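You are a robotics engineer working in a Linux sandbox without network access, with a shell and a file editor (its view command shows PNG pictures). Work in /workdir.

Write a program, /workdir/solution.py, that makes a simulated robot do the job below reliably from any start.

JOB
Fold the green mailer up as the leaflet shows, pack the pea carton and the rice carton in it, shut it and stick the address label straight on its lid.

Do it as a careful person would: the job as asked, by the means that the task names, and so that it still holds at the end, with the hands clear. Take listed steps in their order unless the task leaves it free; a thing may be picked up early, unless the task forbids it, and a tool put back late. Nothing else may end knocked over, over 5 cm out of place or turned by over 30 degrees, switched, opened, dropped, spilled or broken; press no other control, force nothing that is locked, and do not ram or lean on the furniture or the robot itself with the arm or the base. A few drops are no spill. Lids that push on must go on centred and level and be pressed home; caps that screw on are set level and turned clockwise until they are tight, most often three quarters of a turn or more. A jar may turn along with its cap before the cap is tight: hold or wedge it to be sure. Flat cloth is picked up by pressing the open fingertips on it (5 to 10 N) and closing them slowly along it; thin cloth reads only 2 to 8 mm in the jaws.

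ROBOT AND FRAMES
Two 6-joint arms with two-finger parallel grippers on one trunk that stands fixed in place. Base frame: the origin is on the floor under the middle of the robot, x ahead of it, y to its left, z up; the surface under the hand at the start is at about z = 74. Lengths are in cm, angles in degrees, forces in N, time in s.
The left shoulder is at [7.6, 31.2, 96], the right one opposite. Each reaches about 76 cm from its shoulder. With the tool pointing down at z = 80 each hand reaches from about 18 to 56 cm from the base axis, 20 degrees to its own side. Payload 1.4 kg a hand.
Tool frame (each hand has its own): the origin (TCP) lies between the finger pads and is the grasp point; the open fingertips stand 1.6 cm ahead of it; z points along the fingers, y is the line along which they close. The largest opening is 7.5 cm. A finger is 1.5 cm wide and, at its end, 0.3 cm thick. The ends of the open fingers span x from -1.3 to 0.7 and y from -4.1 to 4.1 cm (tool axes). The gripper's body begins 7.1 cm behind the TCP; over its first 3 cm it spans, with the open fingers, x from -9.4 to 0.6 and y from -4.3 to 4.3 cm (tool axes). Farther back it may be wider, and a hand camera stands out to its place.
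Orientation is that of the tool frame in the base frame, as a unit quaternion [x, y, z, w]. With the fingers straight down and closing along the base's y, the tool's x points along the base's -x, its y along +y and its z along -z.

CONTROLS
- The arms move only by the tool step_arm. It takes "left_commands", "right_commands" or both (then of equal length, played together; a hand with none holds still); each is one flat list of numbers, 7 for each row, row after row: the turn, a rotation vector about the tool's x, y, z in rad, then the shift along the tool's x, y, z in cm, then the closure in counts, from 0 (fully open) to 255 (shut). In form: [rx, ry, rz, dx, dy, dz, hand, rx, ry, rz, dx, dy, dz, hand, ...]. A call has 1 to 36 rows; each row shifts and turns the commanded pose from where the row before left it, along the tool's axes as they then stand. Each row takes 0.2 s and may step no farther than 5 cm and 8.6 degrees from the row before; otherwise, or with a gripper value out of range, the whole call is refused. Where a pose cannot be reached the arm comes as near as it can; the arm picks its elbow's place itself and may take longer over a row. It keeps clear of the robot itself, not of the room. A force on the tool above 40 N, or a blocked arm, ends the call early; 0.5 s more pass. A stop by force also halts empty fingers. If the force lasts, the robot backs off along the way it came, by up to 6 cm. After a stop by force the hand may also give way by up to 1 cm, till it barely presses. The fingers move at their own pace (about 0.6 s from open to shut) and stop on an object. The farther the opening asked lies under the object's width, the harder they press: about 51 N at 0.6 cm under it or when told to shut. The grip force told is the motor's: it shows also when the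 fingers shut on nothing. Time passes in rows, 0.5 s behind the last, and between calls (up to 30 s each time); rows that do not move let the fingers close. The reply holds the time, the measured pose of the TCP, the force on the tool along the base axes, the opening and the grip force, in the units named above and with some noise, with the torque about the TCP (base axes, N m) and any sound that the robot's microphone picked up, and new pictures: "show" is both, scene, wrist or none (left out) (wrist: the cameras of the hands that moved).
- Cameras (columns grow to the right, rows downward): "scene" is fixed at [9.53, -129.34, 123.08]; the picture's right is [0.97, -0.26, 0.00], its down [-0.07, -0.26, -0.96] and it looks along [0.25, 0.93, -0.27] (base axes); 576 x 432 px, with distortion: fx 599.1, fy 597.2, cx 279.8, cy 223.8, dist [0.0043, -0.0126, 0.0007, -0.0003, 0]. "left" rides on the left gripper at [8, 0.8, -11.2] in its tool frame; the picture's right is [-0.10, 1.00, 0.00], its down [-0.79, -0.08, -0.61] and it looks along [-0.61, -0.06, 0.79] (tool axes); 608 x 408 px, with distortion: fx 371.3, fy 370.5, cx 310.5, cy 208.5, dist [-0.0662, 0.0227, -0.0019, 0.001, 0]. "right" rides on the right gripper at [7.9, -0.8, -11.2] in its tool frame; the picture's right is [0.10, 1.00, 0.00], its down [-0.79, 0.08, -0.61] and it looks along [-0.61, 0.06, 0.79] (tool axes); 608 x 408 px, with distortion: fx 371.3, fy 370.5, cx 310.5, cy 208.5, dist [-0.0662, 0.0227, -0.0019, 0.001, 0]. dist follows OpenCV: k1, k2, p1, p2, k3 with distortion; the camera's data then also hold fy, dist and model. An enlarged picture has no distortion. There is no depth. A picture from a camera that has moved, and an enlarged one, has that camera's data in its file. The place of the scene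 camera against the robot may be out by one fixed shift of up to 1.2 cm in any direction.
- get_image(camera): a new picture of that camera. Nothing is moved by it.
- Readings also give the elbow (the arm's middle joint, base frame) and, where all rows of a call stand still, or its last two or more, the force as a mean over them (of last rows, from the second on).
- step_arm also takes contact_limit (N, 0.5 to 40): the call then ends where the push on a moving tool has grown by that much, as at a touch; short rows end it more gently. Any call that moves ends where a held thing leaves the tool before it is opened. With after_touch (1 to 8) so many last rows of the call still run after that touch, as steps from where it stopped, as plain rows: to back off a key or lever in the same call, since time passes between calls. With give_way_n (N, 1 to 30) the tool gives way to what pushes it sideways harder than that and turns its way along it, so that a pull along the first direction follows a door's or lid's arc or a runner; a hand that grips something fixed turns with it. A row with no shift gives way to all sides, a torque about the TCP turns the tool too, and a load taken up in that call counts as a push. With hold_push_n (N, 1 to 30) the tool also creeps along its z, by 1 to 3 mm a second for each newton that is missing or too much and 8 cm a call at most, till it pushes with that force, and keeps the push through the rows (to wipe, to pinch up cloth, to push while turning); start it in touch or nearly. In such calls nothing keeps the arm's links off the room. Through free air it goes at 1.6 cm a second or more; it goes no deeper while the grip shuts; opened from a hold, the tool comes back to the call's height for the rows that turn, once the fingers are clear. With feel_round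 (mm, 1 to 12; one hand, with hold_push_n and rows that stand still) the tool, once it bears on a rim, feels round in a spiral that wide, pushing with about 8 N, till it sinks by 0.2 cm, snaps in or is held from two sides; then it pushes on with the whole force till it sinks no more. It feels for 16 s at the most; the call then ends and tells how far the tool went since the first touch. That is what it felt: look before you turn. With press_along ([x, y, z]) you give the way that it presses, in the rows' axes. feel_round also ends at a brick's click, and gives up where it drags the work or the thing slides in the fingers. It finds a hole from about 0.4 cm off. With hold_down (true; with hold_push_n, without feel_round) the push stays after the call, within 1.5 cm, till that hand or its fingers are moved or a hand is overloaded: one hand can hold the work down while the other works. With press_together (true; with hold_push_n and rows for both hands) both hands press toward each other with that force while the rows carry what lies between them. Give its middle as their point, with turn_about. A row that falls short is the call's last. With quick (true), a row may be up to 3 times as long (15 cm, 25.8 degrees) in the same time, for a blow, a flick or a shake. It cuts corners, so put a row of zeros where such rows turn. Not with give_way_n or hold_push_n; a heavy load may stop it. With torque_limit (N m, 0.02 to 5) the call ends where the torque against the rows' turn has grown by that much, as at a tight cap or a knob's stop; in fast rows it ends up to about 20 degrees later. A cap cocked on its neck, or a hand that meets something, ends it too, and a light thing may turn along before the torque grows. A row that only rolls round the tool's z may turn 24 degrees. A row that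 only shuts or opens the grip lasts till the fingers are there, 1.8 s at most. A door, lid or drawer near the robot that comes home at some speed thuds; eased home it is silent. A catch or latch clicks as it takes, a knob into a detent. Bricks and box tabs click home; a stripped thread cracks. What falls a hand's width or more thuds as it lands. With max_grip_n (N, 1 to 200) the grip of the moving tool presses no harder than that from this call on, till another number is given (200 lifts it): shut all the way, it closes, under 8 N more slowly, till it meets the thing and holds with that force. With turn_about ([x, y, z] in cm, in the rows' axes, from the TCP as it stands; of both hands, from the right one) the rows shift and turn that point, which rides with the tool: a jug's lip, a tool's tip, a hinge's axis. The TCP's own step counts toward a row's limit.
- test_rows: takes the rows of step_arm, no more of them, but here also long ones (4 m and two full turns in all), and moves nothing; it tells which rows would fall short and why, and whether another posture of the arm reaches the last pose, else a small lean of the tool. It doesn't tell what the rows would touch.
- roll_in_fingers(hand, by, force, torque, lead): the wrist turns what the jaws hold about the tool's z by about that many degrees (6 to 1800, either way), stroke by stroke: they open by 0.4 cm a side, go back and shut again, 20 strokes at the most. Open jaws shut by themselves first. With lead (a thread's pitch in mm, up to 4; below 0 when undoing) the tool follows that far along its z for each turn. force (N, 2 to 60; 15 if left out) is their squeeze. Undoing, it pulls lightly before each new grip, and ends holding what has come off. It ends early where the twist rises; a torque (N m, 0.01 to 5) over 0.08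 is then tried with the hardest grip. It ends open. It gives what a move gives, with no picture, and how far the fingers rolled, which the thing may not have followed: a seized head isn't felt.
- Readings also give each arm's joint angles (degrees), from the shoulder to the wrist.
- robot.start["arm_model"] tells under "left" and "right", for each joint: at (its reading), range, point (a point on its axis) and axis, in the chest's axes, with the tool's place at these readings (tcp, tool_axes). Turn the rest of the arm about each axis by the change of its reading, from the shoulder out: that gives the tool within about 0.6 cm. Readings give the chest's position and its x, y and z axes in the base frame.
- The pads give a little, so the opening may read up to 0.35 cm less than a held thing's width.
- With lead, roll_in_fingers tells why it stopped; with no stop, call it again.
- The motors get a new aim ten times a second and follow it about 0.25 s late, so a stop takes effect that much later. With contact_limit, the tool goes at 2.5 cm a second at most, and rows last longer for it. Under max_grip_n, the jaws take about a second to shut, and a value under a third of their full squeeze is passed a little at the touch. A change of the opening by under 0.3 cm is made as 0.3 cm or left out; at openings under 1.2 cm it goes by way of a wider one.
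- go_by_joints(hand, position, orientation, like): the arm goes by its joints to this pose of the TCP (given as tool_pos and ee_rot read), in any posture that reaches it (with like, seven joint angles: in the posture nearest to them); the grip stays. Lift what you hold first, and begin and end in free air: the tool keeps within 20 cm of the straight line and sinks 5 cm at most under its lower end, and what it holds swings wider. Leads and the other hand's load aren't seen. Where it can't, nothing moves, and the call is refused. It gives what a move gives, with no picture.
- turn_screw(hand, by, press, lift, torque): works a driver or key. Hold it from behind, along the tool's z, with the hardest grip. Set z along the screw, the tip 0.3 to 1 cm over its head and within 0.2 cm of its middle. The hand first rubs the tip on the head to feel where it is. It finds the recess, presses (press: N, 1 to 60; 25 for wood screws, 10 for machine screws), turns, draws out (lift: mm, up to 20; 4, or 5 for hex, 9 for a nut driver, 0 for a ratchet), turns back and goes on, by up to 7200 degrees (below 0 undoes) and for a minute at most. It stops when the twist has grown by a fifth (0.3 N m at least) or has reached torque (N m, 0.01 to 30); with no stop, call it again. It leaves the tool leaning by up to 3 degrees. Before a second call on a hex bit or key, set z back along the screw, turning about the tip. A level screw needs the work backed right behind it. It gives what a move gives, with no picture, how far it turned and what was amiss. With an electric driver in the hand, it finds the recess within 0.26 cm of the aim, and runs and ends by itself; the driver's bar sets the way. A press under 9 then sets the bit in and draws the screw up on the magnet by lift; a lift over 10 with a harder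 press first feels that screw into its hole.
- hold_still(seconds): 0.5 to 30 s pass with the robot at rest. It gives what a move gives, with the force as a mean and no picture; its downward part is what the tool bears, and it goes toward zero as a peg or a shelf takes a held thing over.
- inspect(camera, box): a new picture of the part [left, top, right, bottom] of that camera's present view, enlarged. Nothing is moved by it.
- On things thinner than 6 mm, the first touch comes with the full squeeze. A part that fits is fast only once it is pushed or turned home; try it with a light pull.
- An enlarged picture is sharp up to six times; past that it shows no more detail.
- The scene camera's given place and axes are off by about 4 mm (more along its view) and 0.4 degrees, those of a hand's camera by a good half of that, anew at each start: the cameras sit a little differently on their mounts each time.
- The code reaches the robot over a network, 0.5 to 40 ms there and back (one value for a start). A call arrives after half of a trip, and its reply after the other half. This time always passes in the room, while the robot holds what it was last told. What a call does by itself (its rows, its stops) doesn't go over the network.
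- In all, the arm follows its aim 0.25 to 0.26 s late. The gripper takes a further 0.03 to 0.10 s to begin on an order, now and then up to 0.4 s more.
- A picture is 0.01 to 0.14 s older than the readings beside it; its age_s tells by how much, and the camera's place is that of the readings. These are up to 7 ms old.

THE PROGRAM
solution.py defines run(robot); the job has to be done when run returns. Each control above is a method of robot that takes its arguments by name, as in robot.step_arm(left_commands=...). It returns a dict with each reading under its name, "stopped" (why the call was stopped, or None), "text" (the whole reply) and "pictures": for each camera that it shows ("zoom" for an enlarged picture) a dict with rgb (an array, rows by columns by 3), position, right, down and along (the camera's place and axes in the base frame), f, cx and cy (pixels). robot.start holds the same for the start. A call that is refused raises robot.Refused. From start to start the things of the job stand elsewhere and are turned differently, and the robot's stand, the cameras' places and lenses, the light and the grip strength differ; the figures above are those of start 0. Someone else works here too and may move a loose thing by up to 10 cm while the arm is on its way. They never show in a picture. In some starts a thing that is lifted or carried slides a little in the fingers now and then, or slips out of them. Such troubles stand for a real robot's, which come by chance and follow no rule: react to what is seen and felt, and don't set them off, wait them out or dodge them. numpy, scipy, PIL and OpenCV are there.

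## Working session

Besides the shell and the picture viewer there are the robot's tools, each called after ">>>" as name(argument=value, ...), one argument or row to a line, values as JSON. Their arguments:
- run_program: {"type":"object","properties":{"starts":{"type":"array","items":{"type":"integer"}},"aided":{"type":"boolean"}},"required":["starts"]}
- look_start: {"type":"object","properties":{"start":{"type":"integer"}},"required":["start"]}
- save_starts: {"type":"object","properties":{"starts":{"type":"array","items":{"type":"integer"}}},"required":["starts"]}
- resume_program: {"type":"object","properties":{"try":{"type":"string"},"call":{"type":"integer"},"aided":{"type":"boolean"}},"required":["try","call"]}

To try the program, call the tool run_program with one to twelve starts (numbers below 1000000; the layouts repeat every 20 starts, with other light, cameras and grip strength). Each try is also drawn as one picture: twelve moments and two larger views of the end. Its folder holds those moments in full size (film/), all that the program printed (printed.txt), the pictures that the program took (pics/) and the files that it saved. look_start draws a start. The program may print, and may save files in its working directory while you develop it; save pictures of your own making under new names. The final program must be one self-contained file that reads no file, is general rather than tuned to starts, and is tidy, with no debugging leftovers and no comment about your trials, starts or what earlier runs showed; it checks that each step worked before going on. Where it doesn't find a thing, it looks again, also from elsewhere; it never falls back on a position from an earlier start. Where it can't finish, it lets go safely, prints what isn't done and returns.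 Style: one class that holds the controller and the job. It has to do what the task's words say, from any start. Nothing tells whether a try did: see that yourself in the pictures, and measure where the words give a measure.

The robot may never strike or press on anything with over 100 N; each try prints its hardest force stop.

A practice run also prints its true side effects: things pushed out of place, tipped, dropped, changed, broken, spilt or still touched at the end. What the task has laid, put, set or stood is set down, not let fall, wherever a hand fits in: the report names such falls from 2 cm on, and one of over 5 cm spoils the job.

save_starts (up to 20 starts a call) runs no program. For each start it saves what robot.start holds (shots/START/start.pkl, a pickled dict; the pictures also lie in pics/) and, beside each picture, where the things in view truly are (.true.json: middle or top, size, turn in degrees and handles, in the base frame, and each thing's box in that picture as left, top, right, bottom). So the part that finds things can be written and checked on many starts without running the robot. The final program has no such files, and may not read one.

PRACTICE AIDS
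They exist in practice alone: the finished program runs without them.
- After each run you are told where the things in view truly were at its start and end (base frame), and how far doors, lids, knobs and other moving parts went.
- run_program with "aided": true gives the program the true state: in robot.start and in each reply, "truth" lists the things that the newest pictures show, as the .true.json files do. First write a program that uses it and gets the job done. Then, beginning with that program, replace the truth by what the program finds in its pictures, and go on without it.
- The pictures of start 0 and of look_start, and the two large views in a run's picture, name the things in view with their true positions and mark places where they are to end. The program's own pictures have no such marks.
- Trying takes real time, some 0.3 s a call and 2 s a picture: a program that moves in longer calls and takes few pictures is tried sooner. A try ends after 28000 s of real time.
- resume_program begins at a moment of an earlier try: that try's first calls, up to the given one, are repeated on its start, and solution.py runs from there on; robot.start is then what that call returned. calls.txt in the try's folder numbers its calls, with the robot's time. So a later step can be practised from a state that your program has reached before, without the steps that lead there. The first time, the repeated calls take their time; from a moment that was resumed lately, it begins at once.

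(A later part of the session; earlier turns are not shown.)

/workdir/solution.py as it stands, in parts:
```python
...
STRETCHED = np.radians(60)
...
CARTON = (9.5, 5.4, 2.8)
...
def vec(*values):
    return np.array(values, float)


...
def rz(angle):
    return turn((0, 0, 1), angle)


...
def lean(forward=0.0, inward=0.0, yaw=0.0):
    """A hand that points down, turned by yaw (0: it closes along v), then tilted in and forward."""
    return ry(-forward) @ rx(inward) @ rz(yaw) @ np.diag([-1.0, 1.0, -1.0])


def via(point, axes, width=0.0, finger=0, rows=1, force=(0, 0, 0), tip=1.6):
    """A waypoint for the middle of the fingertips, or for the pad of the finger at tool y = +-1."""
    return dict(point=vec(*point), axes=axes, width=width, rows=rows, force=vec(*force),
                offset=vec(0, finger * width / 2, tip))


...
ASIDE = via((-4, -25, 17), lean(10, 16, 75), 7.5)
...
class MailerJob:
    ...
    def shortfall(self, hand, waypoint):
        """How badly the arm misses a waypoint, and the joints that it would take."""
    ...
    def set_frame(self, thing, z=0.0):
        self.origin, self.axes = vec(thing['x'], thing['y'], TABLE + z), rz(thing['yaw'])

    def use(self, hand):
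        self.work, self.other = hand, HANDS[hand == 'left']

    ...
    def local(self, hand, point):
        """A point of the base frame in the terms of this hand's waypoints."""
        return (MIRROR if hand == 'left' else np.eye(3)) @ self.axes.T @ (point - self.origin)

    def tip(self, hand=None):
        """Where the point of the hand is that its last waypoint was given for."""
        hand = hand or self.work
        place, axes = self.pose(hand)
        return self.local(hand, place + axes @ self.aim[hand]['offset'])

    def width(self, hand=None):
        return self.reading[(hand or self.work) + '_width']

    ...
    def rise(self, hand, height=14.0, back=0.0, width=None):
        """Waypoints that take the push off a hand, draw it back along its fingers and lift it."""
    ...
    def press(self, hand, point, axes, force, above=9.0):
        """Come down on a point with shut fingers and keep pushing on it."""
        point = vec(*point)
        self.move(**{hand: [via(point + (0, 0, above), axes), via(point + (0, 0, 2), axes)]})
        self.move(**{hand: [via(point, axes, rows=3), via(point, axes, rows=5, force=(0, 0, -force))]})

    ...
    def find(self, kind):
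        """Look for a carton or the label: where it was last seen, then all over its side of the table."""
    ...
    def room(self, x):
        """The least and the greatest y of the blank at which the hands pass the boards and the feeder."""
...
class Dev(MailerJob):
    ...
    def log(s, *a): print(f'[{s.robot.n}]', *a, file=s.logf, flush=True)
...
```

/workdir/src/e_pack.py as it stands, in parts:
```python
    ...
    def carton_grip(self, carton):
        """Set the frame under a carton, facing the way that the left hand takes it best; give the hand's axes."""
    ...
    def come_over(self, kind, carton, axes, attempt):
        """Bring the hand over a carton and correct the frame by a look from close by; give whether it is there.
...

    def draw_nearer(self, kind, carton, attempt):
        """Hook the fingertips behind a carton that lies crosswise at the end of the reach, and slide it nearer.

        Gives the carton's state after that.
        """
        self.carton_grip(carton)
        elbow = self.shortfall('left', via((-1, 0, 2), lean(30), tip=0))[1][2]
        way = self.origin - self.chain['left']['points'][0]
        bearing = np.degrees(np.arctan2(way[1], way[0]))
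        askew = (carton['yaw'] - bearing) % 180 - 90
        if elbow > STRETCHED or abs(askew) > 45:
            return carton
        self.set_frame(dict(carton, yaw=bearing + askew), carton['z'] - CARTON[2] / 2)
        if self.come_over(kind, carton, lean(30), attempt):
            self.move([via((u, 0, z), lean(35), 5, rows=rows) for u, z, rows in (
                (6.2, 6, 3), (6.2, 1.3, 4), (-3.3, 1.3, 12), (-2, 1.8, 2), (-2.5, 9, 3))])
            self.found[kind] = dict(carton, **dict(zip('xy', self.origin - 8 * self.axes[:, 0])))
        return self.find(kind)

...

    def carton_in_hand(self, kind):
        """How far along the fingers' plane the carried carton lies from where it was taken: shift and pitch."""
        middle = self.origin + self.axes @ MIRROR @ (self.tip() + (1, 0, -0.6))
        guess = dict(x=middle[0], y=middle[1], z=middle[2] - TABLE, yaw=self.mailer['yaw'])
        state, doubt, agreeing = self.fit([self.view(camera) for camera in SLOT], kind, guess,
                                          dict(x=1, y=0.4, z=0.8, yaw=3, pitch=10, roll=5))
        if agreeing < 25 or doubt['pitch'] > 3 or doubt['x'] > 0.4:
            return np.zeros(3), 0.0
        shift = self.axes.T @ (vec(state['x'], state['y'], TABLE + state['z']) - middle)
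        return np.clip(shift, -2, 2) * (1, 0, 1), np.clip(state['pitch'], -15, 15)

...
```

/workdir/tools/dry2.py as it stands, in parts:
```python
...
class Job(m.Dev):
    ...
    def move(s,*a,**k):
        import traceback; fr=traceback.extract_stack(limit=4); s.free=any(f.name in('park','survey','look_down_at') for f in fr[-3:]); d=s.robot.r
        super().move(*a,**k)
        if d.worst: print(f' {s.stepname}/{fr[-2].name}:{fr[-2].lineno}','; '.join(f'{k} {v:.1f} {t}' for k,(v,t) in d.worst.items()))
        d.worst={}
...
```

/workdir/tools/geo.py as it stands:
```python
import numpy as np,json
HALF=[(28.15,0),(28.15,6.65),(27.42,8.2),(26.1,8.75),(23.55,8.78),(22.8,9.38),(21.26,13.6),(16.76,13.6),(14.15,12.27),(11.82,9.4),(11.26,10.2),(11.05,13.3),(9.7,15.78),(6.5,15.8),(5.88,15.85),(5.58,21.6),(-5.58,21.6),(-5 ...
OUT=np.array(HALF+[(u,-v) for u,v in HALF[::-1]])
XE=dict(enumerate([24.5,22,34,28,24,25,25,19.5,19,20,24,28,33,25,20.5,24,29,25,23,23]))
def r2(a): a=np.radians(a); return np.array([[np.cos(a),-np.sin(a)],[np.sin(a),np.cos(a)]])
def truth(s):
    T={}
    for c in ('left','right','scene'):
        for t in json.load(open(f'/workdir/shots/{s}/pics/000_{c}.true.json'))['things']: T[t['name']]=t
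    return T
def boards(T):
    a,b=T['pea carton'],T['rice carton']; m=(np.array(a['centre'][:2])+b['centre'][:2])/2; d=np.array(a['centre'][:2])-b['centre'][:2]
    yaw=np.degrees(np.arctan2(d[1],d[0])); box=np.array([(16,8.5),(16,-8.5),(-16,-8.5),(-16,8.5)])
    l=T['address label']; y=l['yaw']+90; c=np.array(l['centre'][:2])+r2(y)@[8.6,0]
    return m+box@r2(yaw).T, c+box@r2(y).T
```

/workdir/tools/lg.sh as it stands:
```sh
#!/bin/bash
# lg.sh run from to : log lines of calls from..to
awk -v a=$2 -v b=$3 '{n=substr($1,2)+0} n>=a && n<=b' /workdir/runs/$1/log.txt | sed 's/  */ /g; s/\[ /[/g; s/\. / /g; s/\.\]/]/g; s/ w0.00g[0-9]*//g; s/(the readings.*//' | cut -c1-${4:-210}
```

>>> run_program(
  starts=[421,430,432,422],
  aided=true,
)

```text
start 421: the program ran to its end; ended at 160 s after 124 calls; force stops 0; side effects: none; picture: runs/125_start421/film.png
truly, at the start (base frame, cm): green mailer middle [41.4, -4.9, 74.1], turned -72.0 degrees; pea carton middle [39.9, 32.5, 76.3], turned -87.0 degrees; green mailer inside top [41.7, -4.8, 74.3], turned -72.0 degrees; rice carton middle [50.9, 32.5, 76.3], turned -94.0 degrees; address label middle [38.3, -44.3, 82.4], turned -71.0 degrees; green mailer left inner wall middle [35.7, 13.2, 74.1], turned to 0.0 degrees (shut 90.0, open 0.0); green mailer left wall top middle [36.5, 10.4, 74.1], turned to 0.0 degrees (shut 90.0, open 0.0); green mailer front wall middle [33.0, -7.5, 74.1], turned to 0.0 degrees (shut 90.0, open 0.0); green mailer left outer wall middle [37.4, 7.5, 74.1], turned to 0.0 degrees (shut 90.0, open 0.0); green mailer left front ear middle [29.3, 4.6, 74.1], turned to -0.0 degrees (shut 90.0, open 0.0); green mailer right front ear middle [36.9, -19.6,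 74.1], turned to -0.0 degrees (shut 90.0, open 0.0); green mailer left back ear middle [45.8, 9.8, 74.1], turned to 0.0 degrees (shut 90.0, open 0.0); green mailer right outer wall middle [45.3, -17.3, 74.1], turned to 0.0 degrees (shut 90.0, open 0.0); green mailer right wall top middle [46.2, -20.1, 74.1], turned to 0.0 degrees (shut 90.0, open 0.0); green mailer right inner wall middle [47.1, -22.9, 74.1], turned to 0.0 degrees (shut 90.0, open 0.0); green mailer back wall middle [49.8, -2.2, 74.1], turned to -0.0 degrees (shut 90.0, open 0.0)
truly, at the end (base frame, cm): green mailer middle [39.5, -1.6, 74.1], turned -88.0 degrees; pea carton middle [39.7, -5.2, 75.7], turned -178.0 degrees; green mailer inside top [39.9, -1.6, 74.3], turned -88.0 degrees; rice carton middle [39.3, 2.9, 75.7], turned -179.0 degrees; address label middle [38.3, -44.3, 82.4], turned -71.0 degrees; green mailer right inner wall middle [40.3, -20.5, 74.2], turned to 0.2 degrees (shut 90.0, open 0.0); green mailer left inner wall middle [38.7, 17.3, 74.2], turned to 0.2 degrees (shut 90.0, open 0.0); green mailer right wall top middle [40.2, -17.6, 74.2], turned to -0.2 degrees (shut 90.0, open 0.0); green mailer left wall top middle [38.8, 14.3, 74.2], turned to -0.1 degrees (shut 90.0, open 0.0); green mailer right outer wall middle [40.0, -14.6, 74.2], turned to 0.1 degrees (shut 90.0, open 0.0); green mailer left outer wall middle [38.9, 11.4, 74.2], turned to 0.0 degrees (shut 90.0, open 0.0); green mailer right front ear middle [31.4, -14.7, 74.2], turned to 0.0 degrees (shut 90.0, open 0.0); green mailer left front ear middle [30.3, 10.7, 74.2], turned to 0.0 degrees (shut 90.0, open 0.0); green mailer right back ear middle [48.7, -14.0, 74.2], turned to 0.0 degrees (shut 90.0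, open 0.0); green mailer left back ear middle [47.6, 11.4, 74.2], turned to 0.1 degrees (shut 90.0, open 0.0); parcel goods board middle [45.4, 32.5, 75.9], turned -90.0 degrees
truly, parts that move: green mailer left inner wall turns from 90 (shut) to 0 (open) degrees: 0 at the start, 0 to 0.2 on the way, 0.2 at the end; green mailer left wall top turns from 90 (shut) to 0 (open) degrees: 0 at the start, -0.2 to 0 on the way, -0.1 at the end; green mailer front wall turns from 90 (shut) to 0 (open) degrees: 0 at the start, 0 to 0 on the way, 0 at the end; green mailer left outer wall turns from 90 (shut) to 0 (open) degrees: 0 at the start, 0 to 0 on the way, 0 at the end; green mailer left front ear turns from 90 (shut) to 0 (open) degrees: -0 at the start, -0 to -0 on the way, 0 at the end; green mailer right front ear turns from 90 (shut) to 0 (open) degrees: -0 at the start, -0 to -0 on the way, 0 at the end; green mailer left back ear turns from 90 (shut) to 0 (open) degrees: 0 at the start, 0 to 0.1 on the way, 0.1 at the end; green mailer right outer wall turns from 90 (shut) to 0 (open) degrees: 0 at the start, 0 to 0.1 on the way, 0.1 at the end
FAILED pack p 0 74

start 430: the program ran to its end; ended at 138 s after 109 calls; force stops 0; side effects: goods board was pushed out of place; picture: runs/125_start430/film.png
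truly, at the start (base frame, cm): green mailer middle [40.4, -1.9, 74.1], turned -114.0 degrees; pea carton middle [37.6, 34.1, 76.3], turned -84.0 degrees; green mailer inside top [40.8, -2.1, 74.3], turned -114.0 degrees; rice carton middle [48.6, 34.7, 76.3], turned -91.0 degrees; address label middle [40.6, -35.3, 82.4], turned -80.0 degrees; green mailer right front ear middle [27.4, -10.1, 74.1], turned to -0.0 degrees (shut 90.0, open 0.0); green mailer right outer wall middle [35.2, -13.9, 74.1], turned to 0.0 degrees (shut 90.0, open 0.0); green mailer right wall top middle [34.0, -16.6, 74.1], turned to 0.0 degrees (shut 90.0, open 0.0); green mailer right inner wall middle [32.9, -19.3, 74.1], turned to 0.0 degrees (shut 90.0, open 0.0); green mailer front wall middle [32.4, 1.6, 74.1], turned to 0.0 degrees (shut 90.0, open 0.0); green mailer right back ear middle [43.3, -17.1, 74.1], turned to 0.0 degrees (shut 90.0, open 0.0); green mailer left front ear middle [37.5, 13.2, 74.1], turned to -0.0 degrees (shut 90.0, open 0.0); green mailer back wall middle [48.5, -5.5, 74.1], turned to -0.0 degrees (shut 90.0, open 0.0); green mailer left outer wall middle [45.6, 10.0, 74.1], turned to 0.0 degrees (shut 90.0, open 0.0); green mailer left wall top middle [46.8, 12.7, 74.1], turned to 0.0 degrees (shut 90.0, open 0.0); green mailer left inner wall middle [48.0, 15.4, 74.1], turned to 0.0 degrees (shut 90.0, open 0.0)
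truly, at the end (base frame, cm): green mailer middle [39.0, 0.1, 74.1], turned -93.0 degrees; pea carton middle [39.0, -3.1, 75.7], turned 177.0 degrees; green mailer inside top [39.4, 0.1, 74.3], turned -93.0 degrees; rice carton middle [38.9, 4.6, 75.7], turned 177.0 degrees; address label middle [40.6, -35.3, 82.4], turned -80.0 degrees; green mailer right inner wall middle [38.1, -18.8, 74.2], turned to 0.3 degrees (shut 90.0, open 0.0); green mailer right wall top middle [38.3, -15.8, 74.2], turned to -0.3 degrees (shut 90.0, open 0.0); green mailer left inner wall middle [39.9, 19.0, 74.2], turned to 0.2 degrees (shut 90.0, open 0.0); green mailer left wall top middle [39.7, 16.1, 74.2], turned to -0.2 degrees (shut 90.0, open 0.0); green mailer right outer wall middle [38.4, -12.9, 74.2], turned to 0.1 degrees (shut 90.0, open 0.0); green mailer left outer wall middle [39.6, 13.1, 74.2], turned to 0.0 degrees (shut 90.0, open 0.0); green mailer right front ear middle [29.7, -12.2, 74.2], turned to 0.1 degrees (shut 90.0, open 0.0); green mailer left front ear middle [30.9, 13.2, 74.2], turned to 0.0 degrees (shut 90.0, open 0.0); green mailer right back ear middle [47.1, -13.0, 74.2], turned to 0.1 degrees (shut 90.0, open 0.0); label feeder middle [44.3, -34.7, 78.6], turned -80.0 degrees; green mailer left back ear middle [48.2, 12.4, 74.2], turned to 0.0 degrees (shut 90.0, open 0.0)
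truly, parts that move: green mailer right front ear turns from 90 (shut) to 0 (open) degrees: -0 at the start, -0 to 0.1 on the way, 0.1 at the end; green mailer right outer wall turns from 90 (shut) to 0 (open) degrees: 0 at the start, 0 to 0.1 on the way, 0.1 at the end; green mailer right wall top turns from 90 (shut) to 0 (open) degrees: 0 at the start, -0.3 to 0 on the way, -0.3 at the end; green mailer right inner wall turns from 90 (shut) to 0 (open) degrees: 0 at the start, 0 to 0.3 on the way, 0.3 at the end; green mailer front wall turns from 90 (shut) to 0 (open) degrees: 0 at the start, 0 to 0.1 on the way, 0.1 at the end; green mailer right back ear turns from 90 (shut) to 0 (open) degrees: 0 at the start, 0 to 0.1 on the way, 0.1 at the end; green mailer left front ear turns from 90 (shut) to 0 (open) degrees: -0 at the start, -0 to -0 on the way, 0 at the end; green mailer back wall turns from 90 (shut) to 0 (open) degrees: -0 at the start, -0 to -0 on the way, 0 at the end

start 432: the program ran to its end; ended at 200 s after 150 calls; force stops 0; side effects: none; picture: runs/125_start432/film.png
truly, at the start (base frame, cm): green mailer middle [47.8, -8.0, 74.1], turned -114.0 degrees; pea carton middle [52.0, 28.8, 76.3], turned -85.0 degrees; green mailer inside top [48.2, -8.2, 74.3], turned -114.0 degrees; rice carton middle [63.0, 29.1, 76.3], turned -92.0 degrees; address label middle [48.2, -39.6, 82.4], turned -85.0 degrees; green mailer right wall top middle [41.4, -22.6, 74.1], turned to 0.0 degrees (shut 90.0, open 0.0); green mailer right front ear middle [34.8, -16.1, 74.1], turned to -0.0 degrees (shut 90.0, open 0.0); green mailer right inner wall middle [40.2, -25.3, 74.1], turned to 0.0 degrees (shut 90.0, open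 0.0); green mailer right outer wall middle [42.6, -19.9, 74.1], turned to 0.0 degrees (shut 90.0, open 0.0); green mailer right back ear middle [50.6, -23.1, 74.1], turned to 0.0 degrees (shut 90.0, open 0.0); green mailer front wall middle [39.8, -4.5, 74.1], turned to 0.0 degrees (shut 90.0, open 0.0); label feeder middle [51.8, -39.3, 78.6], turned -85.0 degrees; green mailer back wall middle [55.9, -11.6, 74.1], turned to -0.0 degrees (shut 90.0, open 0.0); green mailer right lid wing middle [59.5, -25.3, 74.1], turned to 0.0 degrees (shut 90.0, open 0.0); parcel label board middle [56.7, -38.9, 75.9], turned -85.0 degrees; green mailer lid middle [63.8, -15.1, 74.1], turned to -0.0 degrees (shut 90.0, open 0.0)
truly, at the end (base frame, cm): green mailer middle [43.9, -4.7, 74.1], turned -90.0 degrees; pea carton middle [43.7, -8.3, 75.7], turned 179.0 degrees; green mailer inside top [44.3, -4.8, 74.3], turned -90.0 degrees; rice carton middle [43.3, -0.6, 75.7], turned 179.0 degrees; address label middle [48.2, -39.6, 82.4], turned -85.0 degrees; green mailer left inner wall middle [44.0, 14.2, 74.2], turned to 0.2 degrees (shut 90.0, open 0.0); green mailer right inner wall middle [43.9, -23.7, 74.2], turned to 0.2 degrees (shut 90.0, open 0.0); green mailer left wall top middle [44.0, 11.2, 74.2], turned to -0.2 degrees (shut 90.0, open 0.0); green mailer right wall top middle [43.9, -20.7, 74.2], turned to -0.2 degrees (shut 90.0, open 0.0); green mailer left outer wall middle [44.0, 8.2, 74.2], turned to 0.0 degrees (shut 90.0, open 0.0); green mailer right outer wall middle [43.9, -17.7, 74.2], turned to 0.1 degrees (shut 90.0, open 0.0); green mailer left front ear middle [35.3, 8.0, 74.2], turned to 0.0 degrees (shut 90.0, open 0.0); green mailer right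 front ear middle [35.2, -17.4, 74.2], turned to 0.0 degrees (shut 90.0, open 0.0); green mailer left back ear middle [52.6, 7.9, 74.2], turned to 0.0 degrees (shut 90.0, open 0.0); green mailer right back ear middle [52.6, -17.5, 74.2], turned to 0.1 degrees (shut 90.0, open 0.0); label feeder middle [51.8, -39.3, 78.6], turned -85.0 degrees
truly, parts that move: green mailer right wall top turns from 90 (shut) to 0 (open) degrees: 0 at the start, -0.3 to 0 on the way, -0.2 at the end; green mailer right front ear turns from 90 (shut) to 0 (open) degrees: -0 at the start, -0 to -0 on the way, 0 at the end; green mailer right inner wall turns from 90 (shut) to 0 (open) degrees: 0 at the start, 0 to 0.3 on the way, 0.2 at the end; green mailer right outer wall turns from 90 (shut) to 0 (open) degrees: 0 at the start, 0 to 0.1 on the way, 0.1 at the end; green mailer right back ear turns from 90 (shut) to 0 (open) degrees: 0 at the start, 0 to 0.1 on the way, 0.1 at the end; green mailer front wall turns from 90 (shut) to 0 (open) degrees: 0 at the start, 0 to 0.2 on the way, 0.2 at the end; green mailer back wall turns from 90 (shut) to 0 (open) degrees: -0 at the start, -0 to -0 on the way, -0 at the end; green mailer right lid wing turns from 90 (shut) to 0 (open) degrees: 0 at the start, 0 to 0.1 on the way, 0.1 at the end
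FAILED place_blank 0 53
FAILED pack p 0 91

start 422: the program ran to its end; ended at 199 s after 153 calls; force stops 0; side effects: none; picture: runs/125_start422/film.png
truly, at the start (base frame, cm): green mailer middle [48.4, -8.8, 74.1], turned -129.0 degrees; pea carton middle [51.5, 21.0, 76.3], turned -82.0 degrees; green mailer inside top [48.7, -9.1, 74.3], turned -129.0 degrees; rice carton middle [62.4, 22.0, 76.3], turned -89.0 degrees; address label middle [46.7, -54.3, 82.4], turned -76.0 degrees; green mailer right inner wall middle [36.4, -23.5, 74.1], turned to 0.0 degrees (shut 90.0, open 0.0); green mailer right wall top middle [38.2, -21.2, 74.1], turned to 0.0 degrees (shut 90.0, open 0.0); green mailer right outer wall middle [40.1, -18.9, 74.1], turned to 0.0 degrees (shut 90.0, open 0.0); green mailer right front ear middle [33.6, -13.2, 74.1], turned to -0.0 degrees (shut 90.0, open 0.0); green mailer right back ear middle [47.0, -24.2, 74.1], turned to 0.0 degrees (shut 90.0, open 0.0); green mailer front wall middle [41.6, -3.3, 74.1], turned to 0.0 degrees (shut 90.0, open 0.0); green mailer back wall middle [55.2, -14.4, 74.1], turned to -0.0 degrees (shut 90.0, open 0.0); green mailer right lid wing middle [55.0, -28.6, 74.1], turned to 0.0 degrees (shut 90.0, open 0.0); green mailer lid middle [61.9, -19.9, 74.1], turned to 0.0 degrees (shut 90.0, open 0.0); green mailer left front ear middle [49.7, 6.5, 74.1], turned to -0.0 degrees (shut 90.0, open 0.0); green mailer left outer wall middle [56.6, 1.2, 74.1], turned to 0.0 degrees (shut 90.0, open 0.0)
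truly, at the end (base frame, cm): green mailer middle [45.1, -10.0, 74.1], turned -93.0 degrees; pea carton middle [44.8, -13.5, 75.7], turned -3.0 degrees; green mailer inside top [45.5, -10.0, 74.3], turned -93.0 degrees; rice carton middle [45.3, -5.7, 75.7], turned -2.0 degrees; address label middle [46.7, -54.3, 82.4], turned -76.0 degrees; green mailer left inner wall middle [45.9, 8.9, 74.2], turned to 0.2 degrees (shut 90.0, open 0.0); green mailer right inner wall middle [44.3, -28.9, 74.2], turned to 0.1 degrees (shut 90.0, open 0.0); green mailer left wall top middle [45.8, 6.0, 74.2], turned to -0.2 degrees (shut 90.0, open 0.0); green mailer right wall top middle [44.4, -26.0, 74.2], turned to -0.1 degrees (shut 90.0, open 0.0); green mailer left outer wall middle [45.7, 3.0, 74.2], turned to 0.2 degrees (shut 90.0, open 0.0); green mailer left front ear middle [37.0, 3.1, 74.2], turned to 0.1 degrees (shut 90.0, open 0.0); green mailer right outer wall middle [44.5, -23.0, 74.2], turned to 0.2 degrees (shut 90.0, open 0.0); green mailer right front ear middle [35.9, -22.3, 74.2], turned to 0.0 degrees (shut 90.0, open 0.0); green mailer left back ear middle [54.3, 2.3, 74.2], turned to 0.0 degrees (shut 90.0, open 0.0); green mailer right back ear middle [53.2, -23.1, 74.2], turned to 0.0 degrees (shut 90.0, open 0.0); green mailer front wall middle [36.3, -9.6, 74.2], turned to 0.1 degrees (shut 90.0, open 0.0)
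truly, parts that move: green mailer right inner wall turns from 90 (shut) to 0 (open) degrees: 0 at the start, 0 to 0.3 on the way, 0.1 at the end; green mailer right wall top turns from 90 (shut) to 0 (open) degrees: 0 at the start, -0.3 to 0 on the way, -0.1 at the end; green mailer right outer wall turns from 90 (shut) to 0 (open) degrees: 0 at the start, 0 to 0.2 on the way, 0.2 at the end; green mailer right front ear turns from 90 (shut) to 0 (open) degrees: -0 at the start, -0 to -0 on the way, 0 at the end; green mailer right back ear turns from 90 (shut) to 0 (open) degrees: 0 at the start, 0 to 0 on the way, 0 at the end; green mailer front wall turns from 90 (shut) to 0 (open) degrees: 0 at the start, 0 to 0.1 on the way, 0.1 at the end; green mailer back wall turns from 90 (shut) to 0 (open) degrees: -0 at the start, -0 to -0 on the way, -0 at the end; green mailer right lid wing turns from 90 (shut) to 0 (open) degrees: 0 at the start, 0 to 0 on the way, 0 at the end
FAILED place_blank 0 58
FAILED pack p 0 97
```

```bash
cd /workdir; for r in 430 421; do echo == $r; tools/lg.sh 125_start$r 1 999 200 | sed -n '/STEP 8/,$p' | grep -v "park.both\|LOOK\|look_down" | head -34; done; python3 - <<'E'
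import pickle,glob
for d in sorted(glob.glob('runs/12[345]_*')):
    f=open(d+'/rec.pkl','rb'); seq=[]
    while True:
        try: r=pickle.load(f)
        except EOFError: break
        b=r['T'].get('parcel goods board')
        if b:
            c=(b['centre'][0],b['centre'][1],b['yaw'])
            if not seq or seq[-1][1]!=c: seq.append((r['n'],c))
    print(d[5:],seq)
E
```

```text
== 430
[52] STEP 8 pack p 0 t 48.9 real 91
[53] pack L[-3.1 -26.1 19 ] d[-0.1 -0.1 -0 ] F[0 0 0] w7.52g0 a0 R[-4 -24.8 17.1] d[-0 0.2 0.1] F[2 2 2] w7.48g0 a0 >> x=39.0 y=0.1 yaw=-3
[56] THING rice err [-0.09 0.34 0 ] -0.1 true [48.6, 34.7, 76.3] -91.0 0 {}
[57] come_over L[-1.7 -0.2 6.9] d[-0.2 -0.2 -0.1] F[-2 -1 2] w7.52g0 a0 >> rice[53.1, 33.2, 76.3]-90.0/0
[59] THING rice err [0.22 -0.11 -0.09] -2.2 true [54.4, 32.7, 76.3] -90.0 0 {}
[60] come_over L[-3.1 -0 15.1] d[-0.1 -0 0.1] F[-2 0 -2] w7.52g0 a0 >> rice[54.4, 32.7, 76.3]-90.0/0
[63] THING rice err [-0.19 0.3 0.03] -0.3 true [54.4, 32.7, 76.3] -90.0 0 {}
[63] SABOTAGE
[64] pack L[-3 -25.9 19 ] d[-0 0.1 0 ] F[4 1 1] w7.52g0 a0 R[-4.1 -24.8 17.1] d[-0.1 0.2 0.1] F[2 1 1] w7.48g0 a0 
[66] THING pea err [-0.07 0.16 0 ] 0.6 true [37.6, 34.1, 76.3] -84.0 0 {}
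[67] come_over L[-1.3 -0.1 7 ] d[0.2 -0.1 -0 ] F[-1 -1 2] w7.52g0 a0 
[68] THING pea err [-0.08 0.21 0.01] 0.2 true [37.6, 34.1, 76.3] -84.0 0 {}
[69] pick_carton L[-0.9 -0.1 1.9] d[0.1 -0.1 -0.1] F[0 0 2] w7.52g0 a0 
[70] pick_carton L[-0.8 -0.2 1.8] d[0.2 -0.2 -0.2] F[1 -1 1] w5.36g23 a0 
[71] pick_carton L[-1.7 -0.1 10.3] d[0.3 -0.1 -0.2] F[0 1 -3] w5.36g23 a0 >> pea [37.7, 33.2, 84.8]-83.0/0
[72] pack L[-1.3 3.9 10.6] d[-0.1 0 0.1] F[-3 -5 -2] w5.36g22 a0 >> pea [38.3, -3.5, 83.9]177.0/1
[75] THING pea err [-0.1 -0.31 0.19] -0.4 true [38.3, -3.5, 83.9] 177.0 1 {'pitch': np.float64(0.0), 'roll': np.float64(-0.5)}
[75] doubt {'x': np.float64(0.15), 'y': np.float64(0.16), 'z': np.float64(0.08), 'yaw': np.float64(0.89), 'pitch': np.float64(0.59), 'roll': np.float64(0.92)} 154
[76] pack L[-0.8 3.5 2.5] d[-0.5 -0.4 0.2] F[-3 -1 6] w5.36g22 a1 >> pea [38.7, -3.1, 75.7]177.0/1
[77] pack L[-1 3.9 9 ] d[0.2 -0 -0.1] F[2 1 -3] w6.56g0 a0 
[78] pack L[-0.9 3.8 16.7] d[0.1 -0.1 -0.3] F[0 0 -2] w7.52g0 a0 
[83] DONE pack p | 39.0 0.1 -3
[83] STEP 9 pack r 0 t 94.7 real 162
[84] pack L[-2.8 -26.1 18.9] d[0.2 -0.1 -0.1] F[-3 -1 -1] w7.52g0 a0 R[-3.9 -24.8 17.1] d[0.1 0.2 0.1] F[4 2 1] w7.48g0 a0 
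[87] THING rice err [0.01 0.43 0.03] -0.1 true [54.4, 32.7, 76.3] -90.0 0 {}
[88] come_over L[-1.6 -0.2 7.1] d[-0.1 -0.2 0.1] F[-4 0 3] w7.52g0 a0 
[89] THING rice err [0.19 0.17 -0.02] -0.1 true [54.4, 32.7, 76.3] -90.0 0 {}
[90] draw_nearer L[-2.4 -0 9.1] d[0.1 -0 0.1] F[0 0 -3] w5.00g0 a0 >> rice[46.5, 32.8, 76.3]-93.0/0
[92] THING rice err [-0.1 0.44 0.04] -0.4 true [46.5, 32.8, 76.3] -93.0 0 {}
[93] come_over L[-1.5 0.1 7 ] d[-0 0.1 0 ] F[-1 2 2] w7.48g0 a0 
[94] THING rice err [0.04 0.07 0.01] -0.9 true [46.5, 32.8, 76.3] -93.0 0 {}
[95] pick_carton L[-0.9 -0.3 2.2] d[0.1 -0.3 0.2] F[-1 -3 2] w7.48g0 a1 
[96] pick_carton L[-0.7 -0 1.9] d[0.3 -0 -0.1] F[0 0 1] w5.36g23 a0 
[97] pick_carton L[-1.7 -0.1 10.2] d[0.3 -0.1 -0.3] F[0 0 -4] w5.36g23 a1 >> rice[46.3, 32.0, 84.4]-93.0/1
== 421
[50] STEP 8 pack p 0 t 46.4 real 81
[51] pack L[-3.1 -26.1 19 ] d[-0.1 -0.1 -0 ] F[3 1 1] w7.45g0 a0 R[-3.9 -24.9 17.1] d[0.1 0.1 0.1] F[4 2 1] w7.45g0 a0 >> x=39.5 y=-1.6 yaw=2
[54] THING rice err [-0.19 0.4 -0.01] 0.2 true [50.9, 32.5, 76.3] -94.0 0 {}
[55] come_over L[-1.5 -0 6.9] d[0 -0 -0.1] F[-1 0 1] w7.45g0 a0 
[57] THING rice err [-0.13 0.07 -0.08] 0.1 true [50.9, 32.5, 76.3] -94.0 0 {}
[58] draw_nearer L[-2.3 0.1 9 ] d[0.2 0.1 0 ] F[4 -1 -3] w4.98g0 a0 >> pea [38.7, 32.7, 76.3]-94.0/0 rice[44.1, 33.0, 76.3]-94.0/0
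[61] THING rice err [-0.27 0.35 0.01] -0.9 true [44.1, 33.0, 76.3] -94.0 0 {}
[61] SABOTAGE
[62] pack L[-2.9 -26 19 ] d[0.1 0 -0 ] F[5 2 2] w7.48g0 a0 R[-3.9 -25 17.1] d[0.1 0 0.1] F[2 1 1] w7.45g0 a0 
[64] THING pea err [-0.39 0.29 0.02] -0.0 true [38.7, 32.7, 76.3] -94.0 0 {}
[65] come_over L[-1.4 0.1 6.7] d[0.1 0.1 -0.3] F[-1 1 2] w7.48g0 a0 
[66] THING pea err [-0.22 0.32 -0.02] -0.3 true [38.7, 32.7, 76.3] -94.0 0 {}
[67] pick_carton L[-0.8 0.1 4.1] d[0.2 0.1 2.1] F[-2 -6 17] w7.42g0 a1 
[68] pack L[-0.8 0.2 16.2] d[0 0 0] F[0 -1 -3] w7.48g0 a1 
[74] FAILED pack p | 39.5 -1.6 2
[74] STEP 8 pack p 1 t 86.0 real 132
[77] pack L[-3.1 -26.1 19.1] d[-0.1 -0.1 0.1] F[2 1 -1] w7.48g0 a0 R[-3.9 -24.9 17 ] d[0.1 0.1 0 ] F[5 2 0] w7.45g0 a0 
[79] THING rice err [-0.39 0.42 0.01] -0.4 true [44.2, 33.0, 76.3] -94.0 0 {}
[81] THING pea err [-0.35 0.31 0.03] -0.2 true [38.7, 32.7, 76.3] -94.0 0 {}
[82] part_cartons.press L[-0 0 1.9] d[-0 0 -0.1] F[0 -1 1] a0 
[83] part_cartons.press L[-0.1 0 -0.1] d[-0.1 0 -0.1] F[-1 0 11] a1 
[84] part_cartons L[-4.9 -0.9 -0 ] d[0.1 -0.1 0.1] F[3 1 8] a0 >> pea [34.3, 33.1, 76.3]-95.0/0
[85] part_cartons L[-5 -0.8 11.8] d[-0.1 0.1 0.1] F[-1 0 -3] a0 
[87] THING pea err [-0.27 0.15 0.01] 0.4 true [34.3, 33.1, 76.3] -95.0 0 {}
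[88] come_over L[-1.5 -0.1 7 ] d[0 -0.1 -0 ] F[-1 0 2] w7.48g0 a0 
[89] THING pea err [-0.22 0.18 -0 ] 0.4 true [34.3, 33.1, 76.3] -95.0 0 {}
[90] pick_carton L[-0.9 -0.2 2 ] d[0.1 -0.2 -0 ] F[0 0 2] w7.48g0 a0 
[91] pick_carton L[-0.9 -0.2 1.8] d[0.1 -0.2 -0.2] F[0 0 1] w5.37g26 a0 
[92] pick_carton L[-2.1 0 10.5] d[-0.1 0 -0 ] F[1 0 -4] w5.37g26 a0 >> pea [34.1, 32.0, 84.9]-95.0/0
[93] pack L[-1.1 4 10.5] d[0.1 0.1 0 ] F[-3 -6 0] w5.37g26 a0 >> pea [39.4, -5.2, 83.8]-178.0/1
[96] THING pea err [0.02 -0.23 0.17] -0.1 true [39.4, -5.2, 83.8] -178.0 1 {'pitch': np.float64(-0.5), 'roll': np.float64(-0.3)}
[96] doubt {'x': np.float64(0.15), 'y': np.float64(0.16), 'z': np.float64(0.08), 'yaw': np.float64(0.73), 'pitch': np.float64(0.49), 'roll': np.float64(0.81)} 172
[97] pack L[-0.9 3.7 2.4] d[-0.5 -0.2 0.1] F[-4 -4 5] w5.37g27 a1 >> pea [39.6, -5.1, 75.8]-178.0/1
[98] pack L[-1.2 4 8.9] d[0.1 0.1 -0.1] F[-1 0 -2] w6.45g0 a0 
123_start302 [(22, (57.0, 21.5, -85.0)), (65, (56.9, 21.8, -86.0))]
123_start312 [(31, (57.5, 29.0, -88.0))]
123_start316 [(22, (52.3, 26.1, -94.0))]
123_start322 [(22, (57.0, 21.5, -85.0)), (74, (56.9, 21.8, -86.0))]
123_start332 [(31, (57.5, 29.0, -88.0))]
123_start336 [(22, (52.3, 26.1, -94.0))]
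123_start342 [(22, (57.0, 21.5, -85.0)), (61, (56.9, 21.8, -86.0))]
123_start352 [(31, (57.5, 29.0, -88.0)), (78, (57.5, 28.9, -88.0)), (100, (57.5, 29.0, -88.0))]
123_start362 [(22, (57.0, 21.5, -85.0)), (78, (56.9, 21.8, -86.0))]
123_start372 [(31, (57.5, 29.0, -88.0))]
124_start421 [(30, (45.4, 32.5, -90.0))]
124_start422 [(22, (57.0, 21.5, -85.0)), (76, (56.9, 21.7, -85.0))]
124_start425 [(6, (44.1, 34.8, -98.0))]
124_start427 [(6, (37.0, 34.6, 135.0)), (82, (37.1, 34.6, 135.0)), (132, (37.0, 34.6, 135.0))]
124_start430 [(30, (43.1, 34.4, -87.0))]
124_start432 [(31, (57.5, 29.0, -88.0))]
124_start436 [(22, (52.3, 26.1, -94.0)), (77, (52.4, 26.1, -94.0))]
124_start439 [(30, (40.2, 47.7, -170.0))]
125_start421 [(30, (45.4, 32.5, -90.0))]
125_start422 [(22, (57.0, 21.5, -85.0)), (62, (56.9, 21.7, -85.0))]
125_start430 [(30, (43.1, 34.4, -87.0)), (92, (35.3, 35.1, -90.0)), (101, (35.4, 35.1, -90.0))]
125_start432 [(31, (57.5, 29.0, -88.0))]
```

```bash
cd /workdir; python3 - <<'E'
import re
p='src/e_pack.py'; s=open(p).read()
a=s.index('    def draw_nearer('); b=s.index('    def carton_in_hand(')
new='''    def from_shoulder(self, carton):
        return vec(carton['x'], carton['y'], 0) - self.chain['left']['points'][0] * (1, 1, 0)

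    def slide_carton(self, kind, carton, by, attempt):
        """Press the shut fingers on a carton's top and draw it sideways, to its left if by is above zero."""
        way, reach = by * rz(carton['yaw'])[:, 1], self.from_shoulder(carton)
        self.set_frame(dict(carton, yaw=np.degrees(np.arctan2(reach[1], reach[0]))), carton['z'] - CARTON[2] / 2)
        if not self.come_over(kind, carton, lean(30), attempt):
            return
        self.press('left', (0, 0, CARTON[2]), lean(30), 7, 2.5)
        if self.tip()[2] > CARTON[2] - 0.8:
            shift = self.local('left', self.origin + way)
            self.move([via(self.tip() + shift, lean(30), rows=12, force=4 * shift / abs(by) - (0, 0, 7))])
            self.found[kind] = dict(carton, x=carton['x'] + way[0], y=carton['y'] + way[1])
        self.move(self.rise('left', 12))

    def part_cartons(self, attempt):
        """Where the cartons lie too close together for the fingers, draw the nearer one away."""
        cartons = {kind: self.find(kind) for kind in ('rice', 'pea')}
        near, far = sorted(cartons, key=lambda kind: np.linalg.norm(self.from_shoulder(cartons[kind])))
        along, across, _ = rz(-cartons[near]['yaw']) @ (self.from_shoulder(cartons[near])
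                                                        - self.from_shoulder(cartons[far]))
        if abs(along) < CARTON[0] and abs(across) < CARTON[1] + 2.5:
            self.slide_carton(near, cartons[near], np.copysign(CARTON[1] + 4, across) - across, attempt)

    def within_reach(self, kind, attempt):
        """Find a carton, and draw it nearer first if it lies crosswise at the end of the reach."""
        carton = self.find(kind)
        self.carton_grip(carton)
        elbow = self.shortfall('left', via((-1, 0, 2), lean(30), tip=0))[1][2]
        along, across, _ = rz(-carton['yaw']) @ self.from_shoulder(carton)
        if elbow > STRETCHED or abs(along) > abs(across):
            return carton
        self.slide_carton(kind, carton, -np.copysign(np.clip(np.hypot(along, across) - 43, 3, 8), across), attempt)
        return self.find(kind)

    def pick_carton(self, kind, attempt):
        """Take a carton across its width and lift it; give whether it is in the jaws.

        Later tries keep a little to one side or the other, where a finger may find more room.
        """
        if attempt and kind == 'pea':
            self.part_cartons(attempt)
        carton = self.within_reach(kind, attempt)
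        axes, v = self.carton_grip(carton), (0, 0, 0.6, -0.6)[attempt % 4]
        if not self.come_over(kind, carton, axes, attempt):
            return False
        self.move([via((-1, v, 5.5), axes, 7.5, tip=0), via((-1, v, 2), axes, 7.5, rows=4, tip=0)])
        if self.tip()[2] > 3.4:
            # A finger stands on something, and closing would drag that along.
            return False
        self.move([via((-1, v, 2), axes, rows=6, tip=0)], grip=25)
        if abs(self.width() - CARTON[1]) > 0.6:
            self.move([via((-1, v, 2), axes, 7.5, rows=4, tip=0), via((-3, v, 15), axes, 7.5, tip=0)], grip=200)
            return False
        self.carrying = kind
        self.move([via((-1, v, 5), axes, rows=3, tip=0), via((-2, v, 10.5), axes, tip=0)])
        return True

'''
open(p,'w').write(s[:a]+new+s[b:])
E
cat > tools/x_near.py <<'E'
class Near(Dev):
    def steps(s):
        a = super().steps(); return [a[0], a[8], a[9]]
    def pack(s, kind, v, attempt):
        if kind == 'pea' and attempt == 0:
            s.use('left'); s.move([via((-3, -26, 19), lean(10, 0, 30), 7.5)], [ASIDE])
            c = s.find('rice'); d = np.linalg.norm(s.from_shoulder(c))
            if d < 46:
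                across = (rz(-c['yaw']) @ s.from_shoulder(c))[1]
                s.slide_carton('rice', c, -np.copysign(6.5, across), 2); s.log('SABOTAGE')
            s.set_frame(s.mailer)
        return super().pack(kind, v, attempt)
def run(robot):
    j = Near(robot); j.TRIES = 4; j.TRACE = {'pack'}
    j.run(); j.log('END', j.reading['clock'])
E
tools/mk2.sh exp tools/x_near.py; python3 -c "import ast;ast.parse(open('solution.py').read())"; awk 'length>120' src/*.py; grep -n "draw_nearer" src/*.py; timeout 200 python3 tools/dry2.py 2 2>&1 | tail -5
```

```text
 pack r/retreat:462 left turn -5.5 deg
 pack r/both:414 left turn -3.7 deg
FAILED pack r 4 396
Not finished: the rice carton is not packed (the step failed each time); the steps after that are not done.
t 669 at 42.0 -6.6
```

```bash
cd /workdir; timeout 200 python3 tools/dry2.py 2 2>&1 | grep -n "pack" | head -30; cat tools/dry2.py | head -70
```

```text
4:FAILED pack r 0 272
5: pack r/retreat:462 left turn -5.5 deg
6: pack r/both:414 left turn -3.7 deg
7:FAILED pack r 1 309
8: pack r/retreat:462 left turn -5.5 deg
9: pack r/both:414 left turn -3.7 deg
10:FAILED pack r 2 338
11: pack r/retreat:462 left turn -5.5 deg
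12: pack r/both:414 left turn -3.7 deg
13:FAILED pack r 3 367
14: pack r/retreat:462 left turn -5.5 deg
15: pack r/both:414 left turn -3.7 deg
16:FAILED pack r 4 396
17:Not finished: the rice carton is not packed (the step failed each time); the steps after that are not done.
"""dry2.py layout [first last]: offline run of src/ with a kinematic robot and crude pictures"""
import sys,pickle,glob,types,os,time; sys.path.insert(0,'/workdir/tools')
import numpy as np, cv2
from body import *
from geo import truth,XE
from scipy.spatial import cKDTree
from blank import clouds
m=types.ModuleType('sol'); exec(''.join(open(f).read() for f in sorted(glob.glob('/workdir/src/[a-e]_*.py')))+open('/workdir/tools/devtail.py').read(),m.__dict__)
OLD={'front':'fw','back':'bw','lid':'lid','flap':'tf',**{f'{s} {a}':s[0]+b for s in ('left','right') for a,b in (('front ear','fe'),('back ear','be'),('wall','ow'),('top','wt'),('inner','iw'),('wing','lw'))}}
class Dry:
    class Refused(Exception): pass
    def __init__(s,k):
        s.start=pickle.load(open(f'/workdir/shots/{k}/start.pkl','rb')); s.start.pop('truth',0); T=truth(k); s.xe=XE[k]; s.worst={}; s.t=0
        f=lambda t,d:dict(x=t['centre'][0],y=t['centre'][1],z=t['centre'][2]-74,yaw=t['yaw']+d)
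        s.box=dict(f(T['green mailer'],90),z=0.15); s.th={'pea':f(T['pea carton'],0),'rice':f(T['rice carton'],0),'label':f(T['address label'],90)}; l=s.th['label']; l['x']-=1.55*m.cosd(l['yaw']); l['y']-=1.55*m.sind(l['yaw'])
        s.A={h:Arm(s.start,h) for h in ('left','right')}; s.q={h:a.q0 for h,a in s.A.items()}; s.w={h:7.5 for h in s.A}; s.held=None
        s.c={h:(np.array(s.start[h+'_tool_pos']),Rot.from_quat(s.start[h+'_ee_rot']).as_matrix()) for h in s.A}; s.c0=dict(s.c); s.real=dict(s.c); s.rq=dict(s.q)
        s.fing={h:cv2.morphologyEx((s.start['pictures'][h]['rgb'].astype(int)@[1,0,-1]<22).astype('u1')&(s.start['pictures'][h]['rgb'].astype(int)@[-1,1,0]<9)&(s.start['pictures'][h]['rgb'].max(-1)<115)&(np.arange(408)[:,None]>150),cv2.MORPH_OPEN,np.ones((5,5),'u1'))>0 for h in s.A}
    def reply(s):
        import traceback; fn={f.name for f in traceback.extract_stack(limit=9)}; r=dict(s.start,text='heard: click'*('lock_side' in fn),stopped=None,clock=s.t)
        for h in s.A:
            c=s.real[h]; r[h+'_tool_pos']=c[0]; r[h+'_ee_rot']=Rot.from_matrix(c[1]).as_quat(); r[h+'_grasp_force']=0; r[h+'_width']=5.4 if s.held and s.held[0]!='label' and h=='left' else max(s.w[h],0.85 if fn&{'roll_side','fold_wing'} else 0.26); r[h+'_joint angles']=np.insert(np.degrees(s.rq[h]),2,0)
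        return r
    def render(s,p,h=None):
        j=s.job; K=np.array([[p['f'],0,p['cx']],[0,p['f'],p['cy']],[0,0,1]]); H,W=p['rgb'].shape[:2]; v=dict(lens=K,place=np.array(p['position']),pivot=np.array(p['position']),axes=np.array([p['right'],p['down'],p['along']]).T,light=np.zeros((H,W)))
        im=np.zeros((H,W,3),'u1')+np.array([150,140,125],'u1'); im[j.silhouette(v,[(np.eye(3),np.array([x,y,74]),m.face(m.rectangle(0,10,0,10))) for x in s.xe+np.arange(0,70,10) for y in range(-70,70,10) if ([x,y,74]-v['place'])@v['axes'][:,2]>12])>0]=(160,128,95)
        b=s.box if j.stepname=='survey' or j.stepname=='place_blank' and j.mailer['x']!=j.work_place()[0] and not getattr(s,'dragged',0) else j.mailer
        if getattr(s,'slid',0): s.slid=0; s.pos=None
        if b is j.mailer: s.dragged=1; s.box.update(getattr(s,'pos',None) or {k:b[k] for k in ('x','y','yaw')}); s.pos={k:s.box[k] for k in ('x','y','yaw')}
        im[j.silhouette(v,j.faces('mailer',dict(b,**getattr(s,'pos',{}))))>0]=(79,117,89)
        for k,c in (('pea',(205,195,170)),('rice',(200,165,60)),('label',(230,230,230))): im[j.silhouette(v,j.faces(k,s.th[k]))>0]=c
        if h and s.w[h]>7: im[s.fing[h]]=60
        return dict({k:x for k,x in p.items() if k not in('dist','fy')},rgb=im)
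    def get_image(s,camera):
        p=dict(s.start['pictures'][camera])
        if camera!='scene':
            (p0,R0),(p1,R1)=s.c0[camera],s.real[camera]; Q=R1@R0.T; p.update(position=p1+Q@(p['position']-p0),**{k:Q@p[k] for k in ('right','down','along')})
        return dict(pictures={camera:s.render(p,camera if camera!='scene' else None)})
    def inspect(s,camera,box):
        p=dict(s.start['pictures']['scene']); k=576/(box[2]-box[0]); p.update(f=p['f']*k,cx=(p['cx']-box[0])*k,cy=(p['cy']-box[1])*k); return dict(pictures={'zoom':s.render(p)})
    def test_rows(s,**k): return dict(text='')
    def hold_still(s,seconds): s.t+=seconds; return s.reply()
    def go_by_joints(s,hand,position,orientation,like): s.c[hand]=(np.array(position),Rot.from_quat(orientation).as_matrix()); s.t+=1; return s.reply()
    def note(s,key,v,lim,txt):
        if v<lim and v<s.worst.get(key,(1e9,))[0]: s.worst[key]=(v,txt)
    def step_arm(s,left_commands=None,right_commands=None,**k):
        rows={h:np.reshape(v,(-1,7)) for h,v in (('left',left_commands),('right',right_commands)) if v}; n=len(next(iter(rows.values()))); s.t+=0.2*n+0.5; j=s.job
        for i in range(n):
            for h,v in rows.items():
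                assert np.linalg.norm(v[i,3:6])<=5 and np.linalg.norm(v[i,:3])<=0.15 and 0<=v[i,6]<=255
                p,R=s.c[h]; s.c[h]=(p+R@v[i,3:6],R@Rot.from_rotvec(v[i,:3]).as_matrix()); s.w[h]=7.5*(1-v[i,6]/255); q=s.q[h]
                s.q[h],e,mm=s.A[h].ik(*s.c[h],q); s.note(h+' ik',-e,-0.15,f'r{i}'); s.note(h+' joint',mm.min(),1.2,f'j{mm.argmin()+1} r{i}'); d=np.degrees(abs(s.q[h]-q)); s.note(h+' speed',-d.max(),-17,f'j{d.argmax()+1} r{i}')
            if i%2 and i<n-1: continue
            S={h:spheres(s.A[h],s.q[h],s.w[h],h) for h in s.A}
            g=gap(*[{k:v for k,v in S[h].items() if k in('wrist','m5','m4','fore')} for h in S]); s.note('arms',g[0],3,g[1]+f' r{i}')
            for h in rows: g=boxgap(S[h],np.array([5,0,82.5]),np.eye(3),np.array([12,45,2.5]),('upper','fore')); s.note(h+' platform',g[0],1.2,g[1]+f' r{i}')
        for h in rows: s.rq[h]=j.joints[h]-j.zeros(h); s.real[h]=j.forward(h,s.rq[h])[:2]
        if s.held and s.w[s.held[1]]>0.5: s.held=None
        for k,t in s.th.items():
            h='right' if k=='label' else 'left'; p,R=s.real[h]; o=np.array([t['x'],t['y'],74+t['z']]); Q=m.rz(t['yaw'])@m.ry(t.get('pitch',0))@m.rx(t.get('roll',0))
            if s.held and s.held[0]==k:
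                o=p+R@s.held[2]; t['yaw'],t['pitch'],t['roll']=Rot.from_matrix(R@s.held[3]).as_euler('ZYX',degrees=True); t.update(x=o[0],y=o[1],z=o[2]-74)
            elif not s.held and h in rows and s.w[h]<0.1 and np.linalg.norm(p-o)<5 and j.stepname in('pack '+k[0],'stick_label'*(k=='label')): s.held=(k,h,R.T@(o-p),R.T@Q)
        return s.reply()
class Job(m.Dev):
    k=0
    def command(s,hand,goal):
        r=super().command(hand,goal); d=s.robot.r; d.gw[hand]=goal['width']; s.k+=1; p,R=s.forward(hand,s.joints[hand])[:2]
        d.note(hand+' short',-np.linalg.norm(p+s.shift(hand)-goal['place']),-0.5,'cm'); d.note(hand+' turn',-np.degrees(np.linalg.norm(m.rotvec(R@goal['axes'].T))),-3,'deg')
        if s.k%3==0:
```

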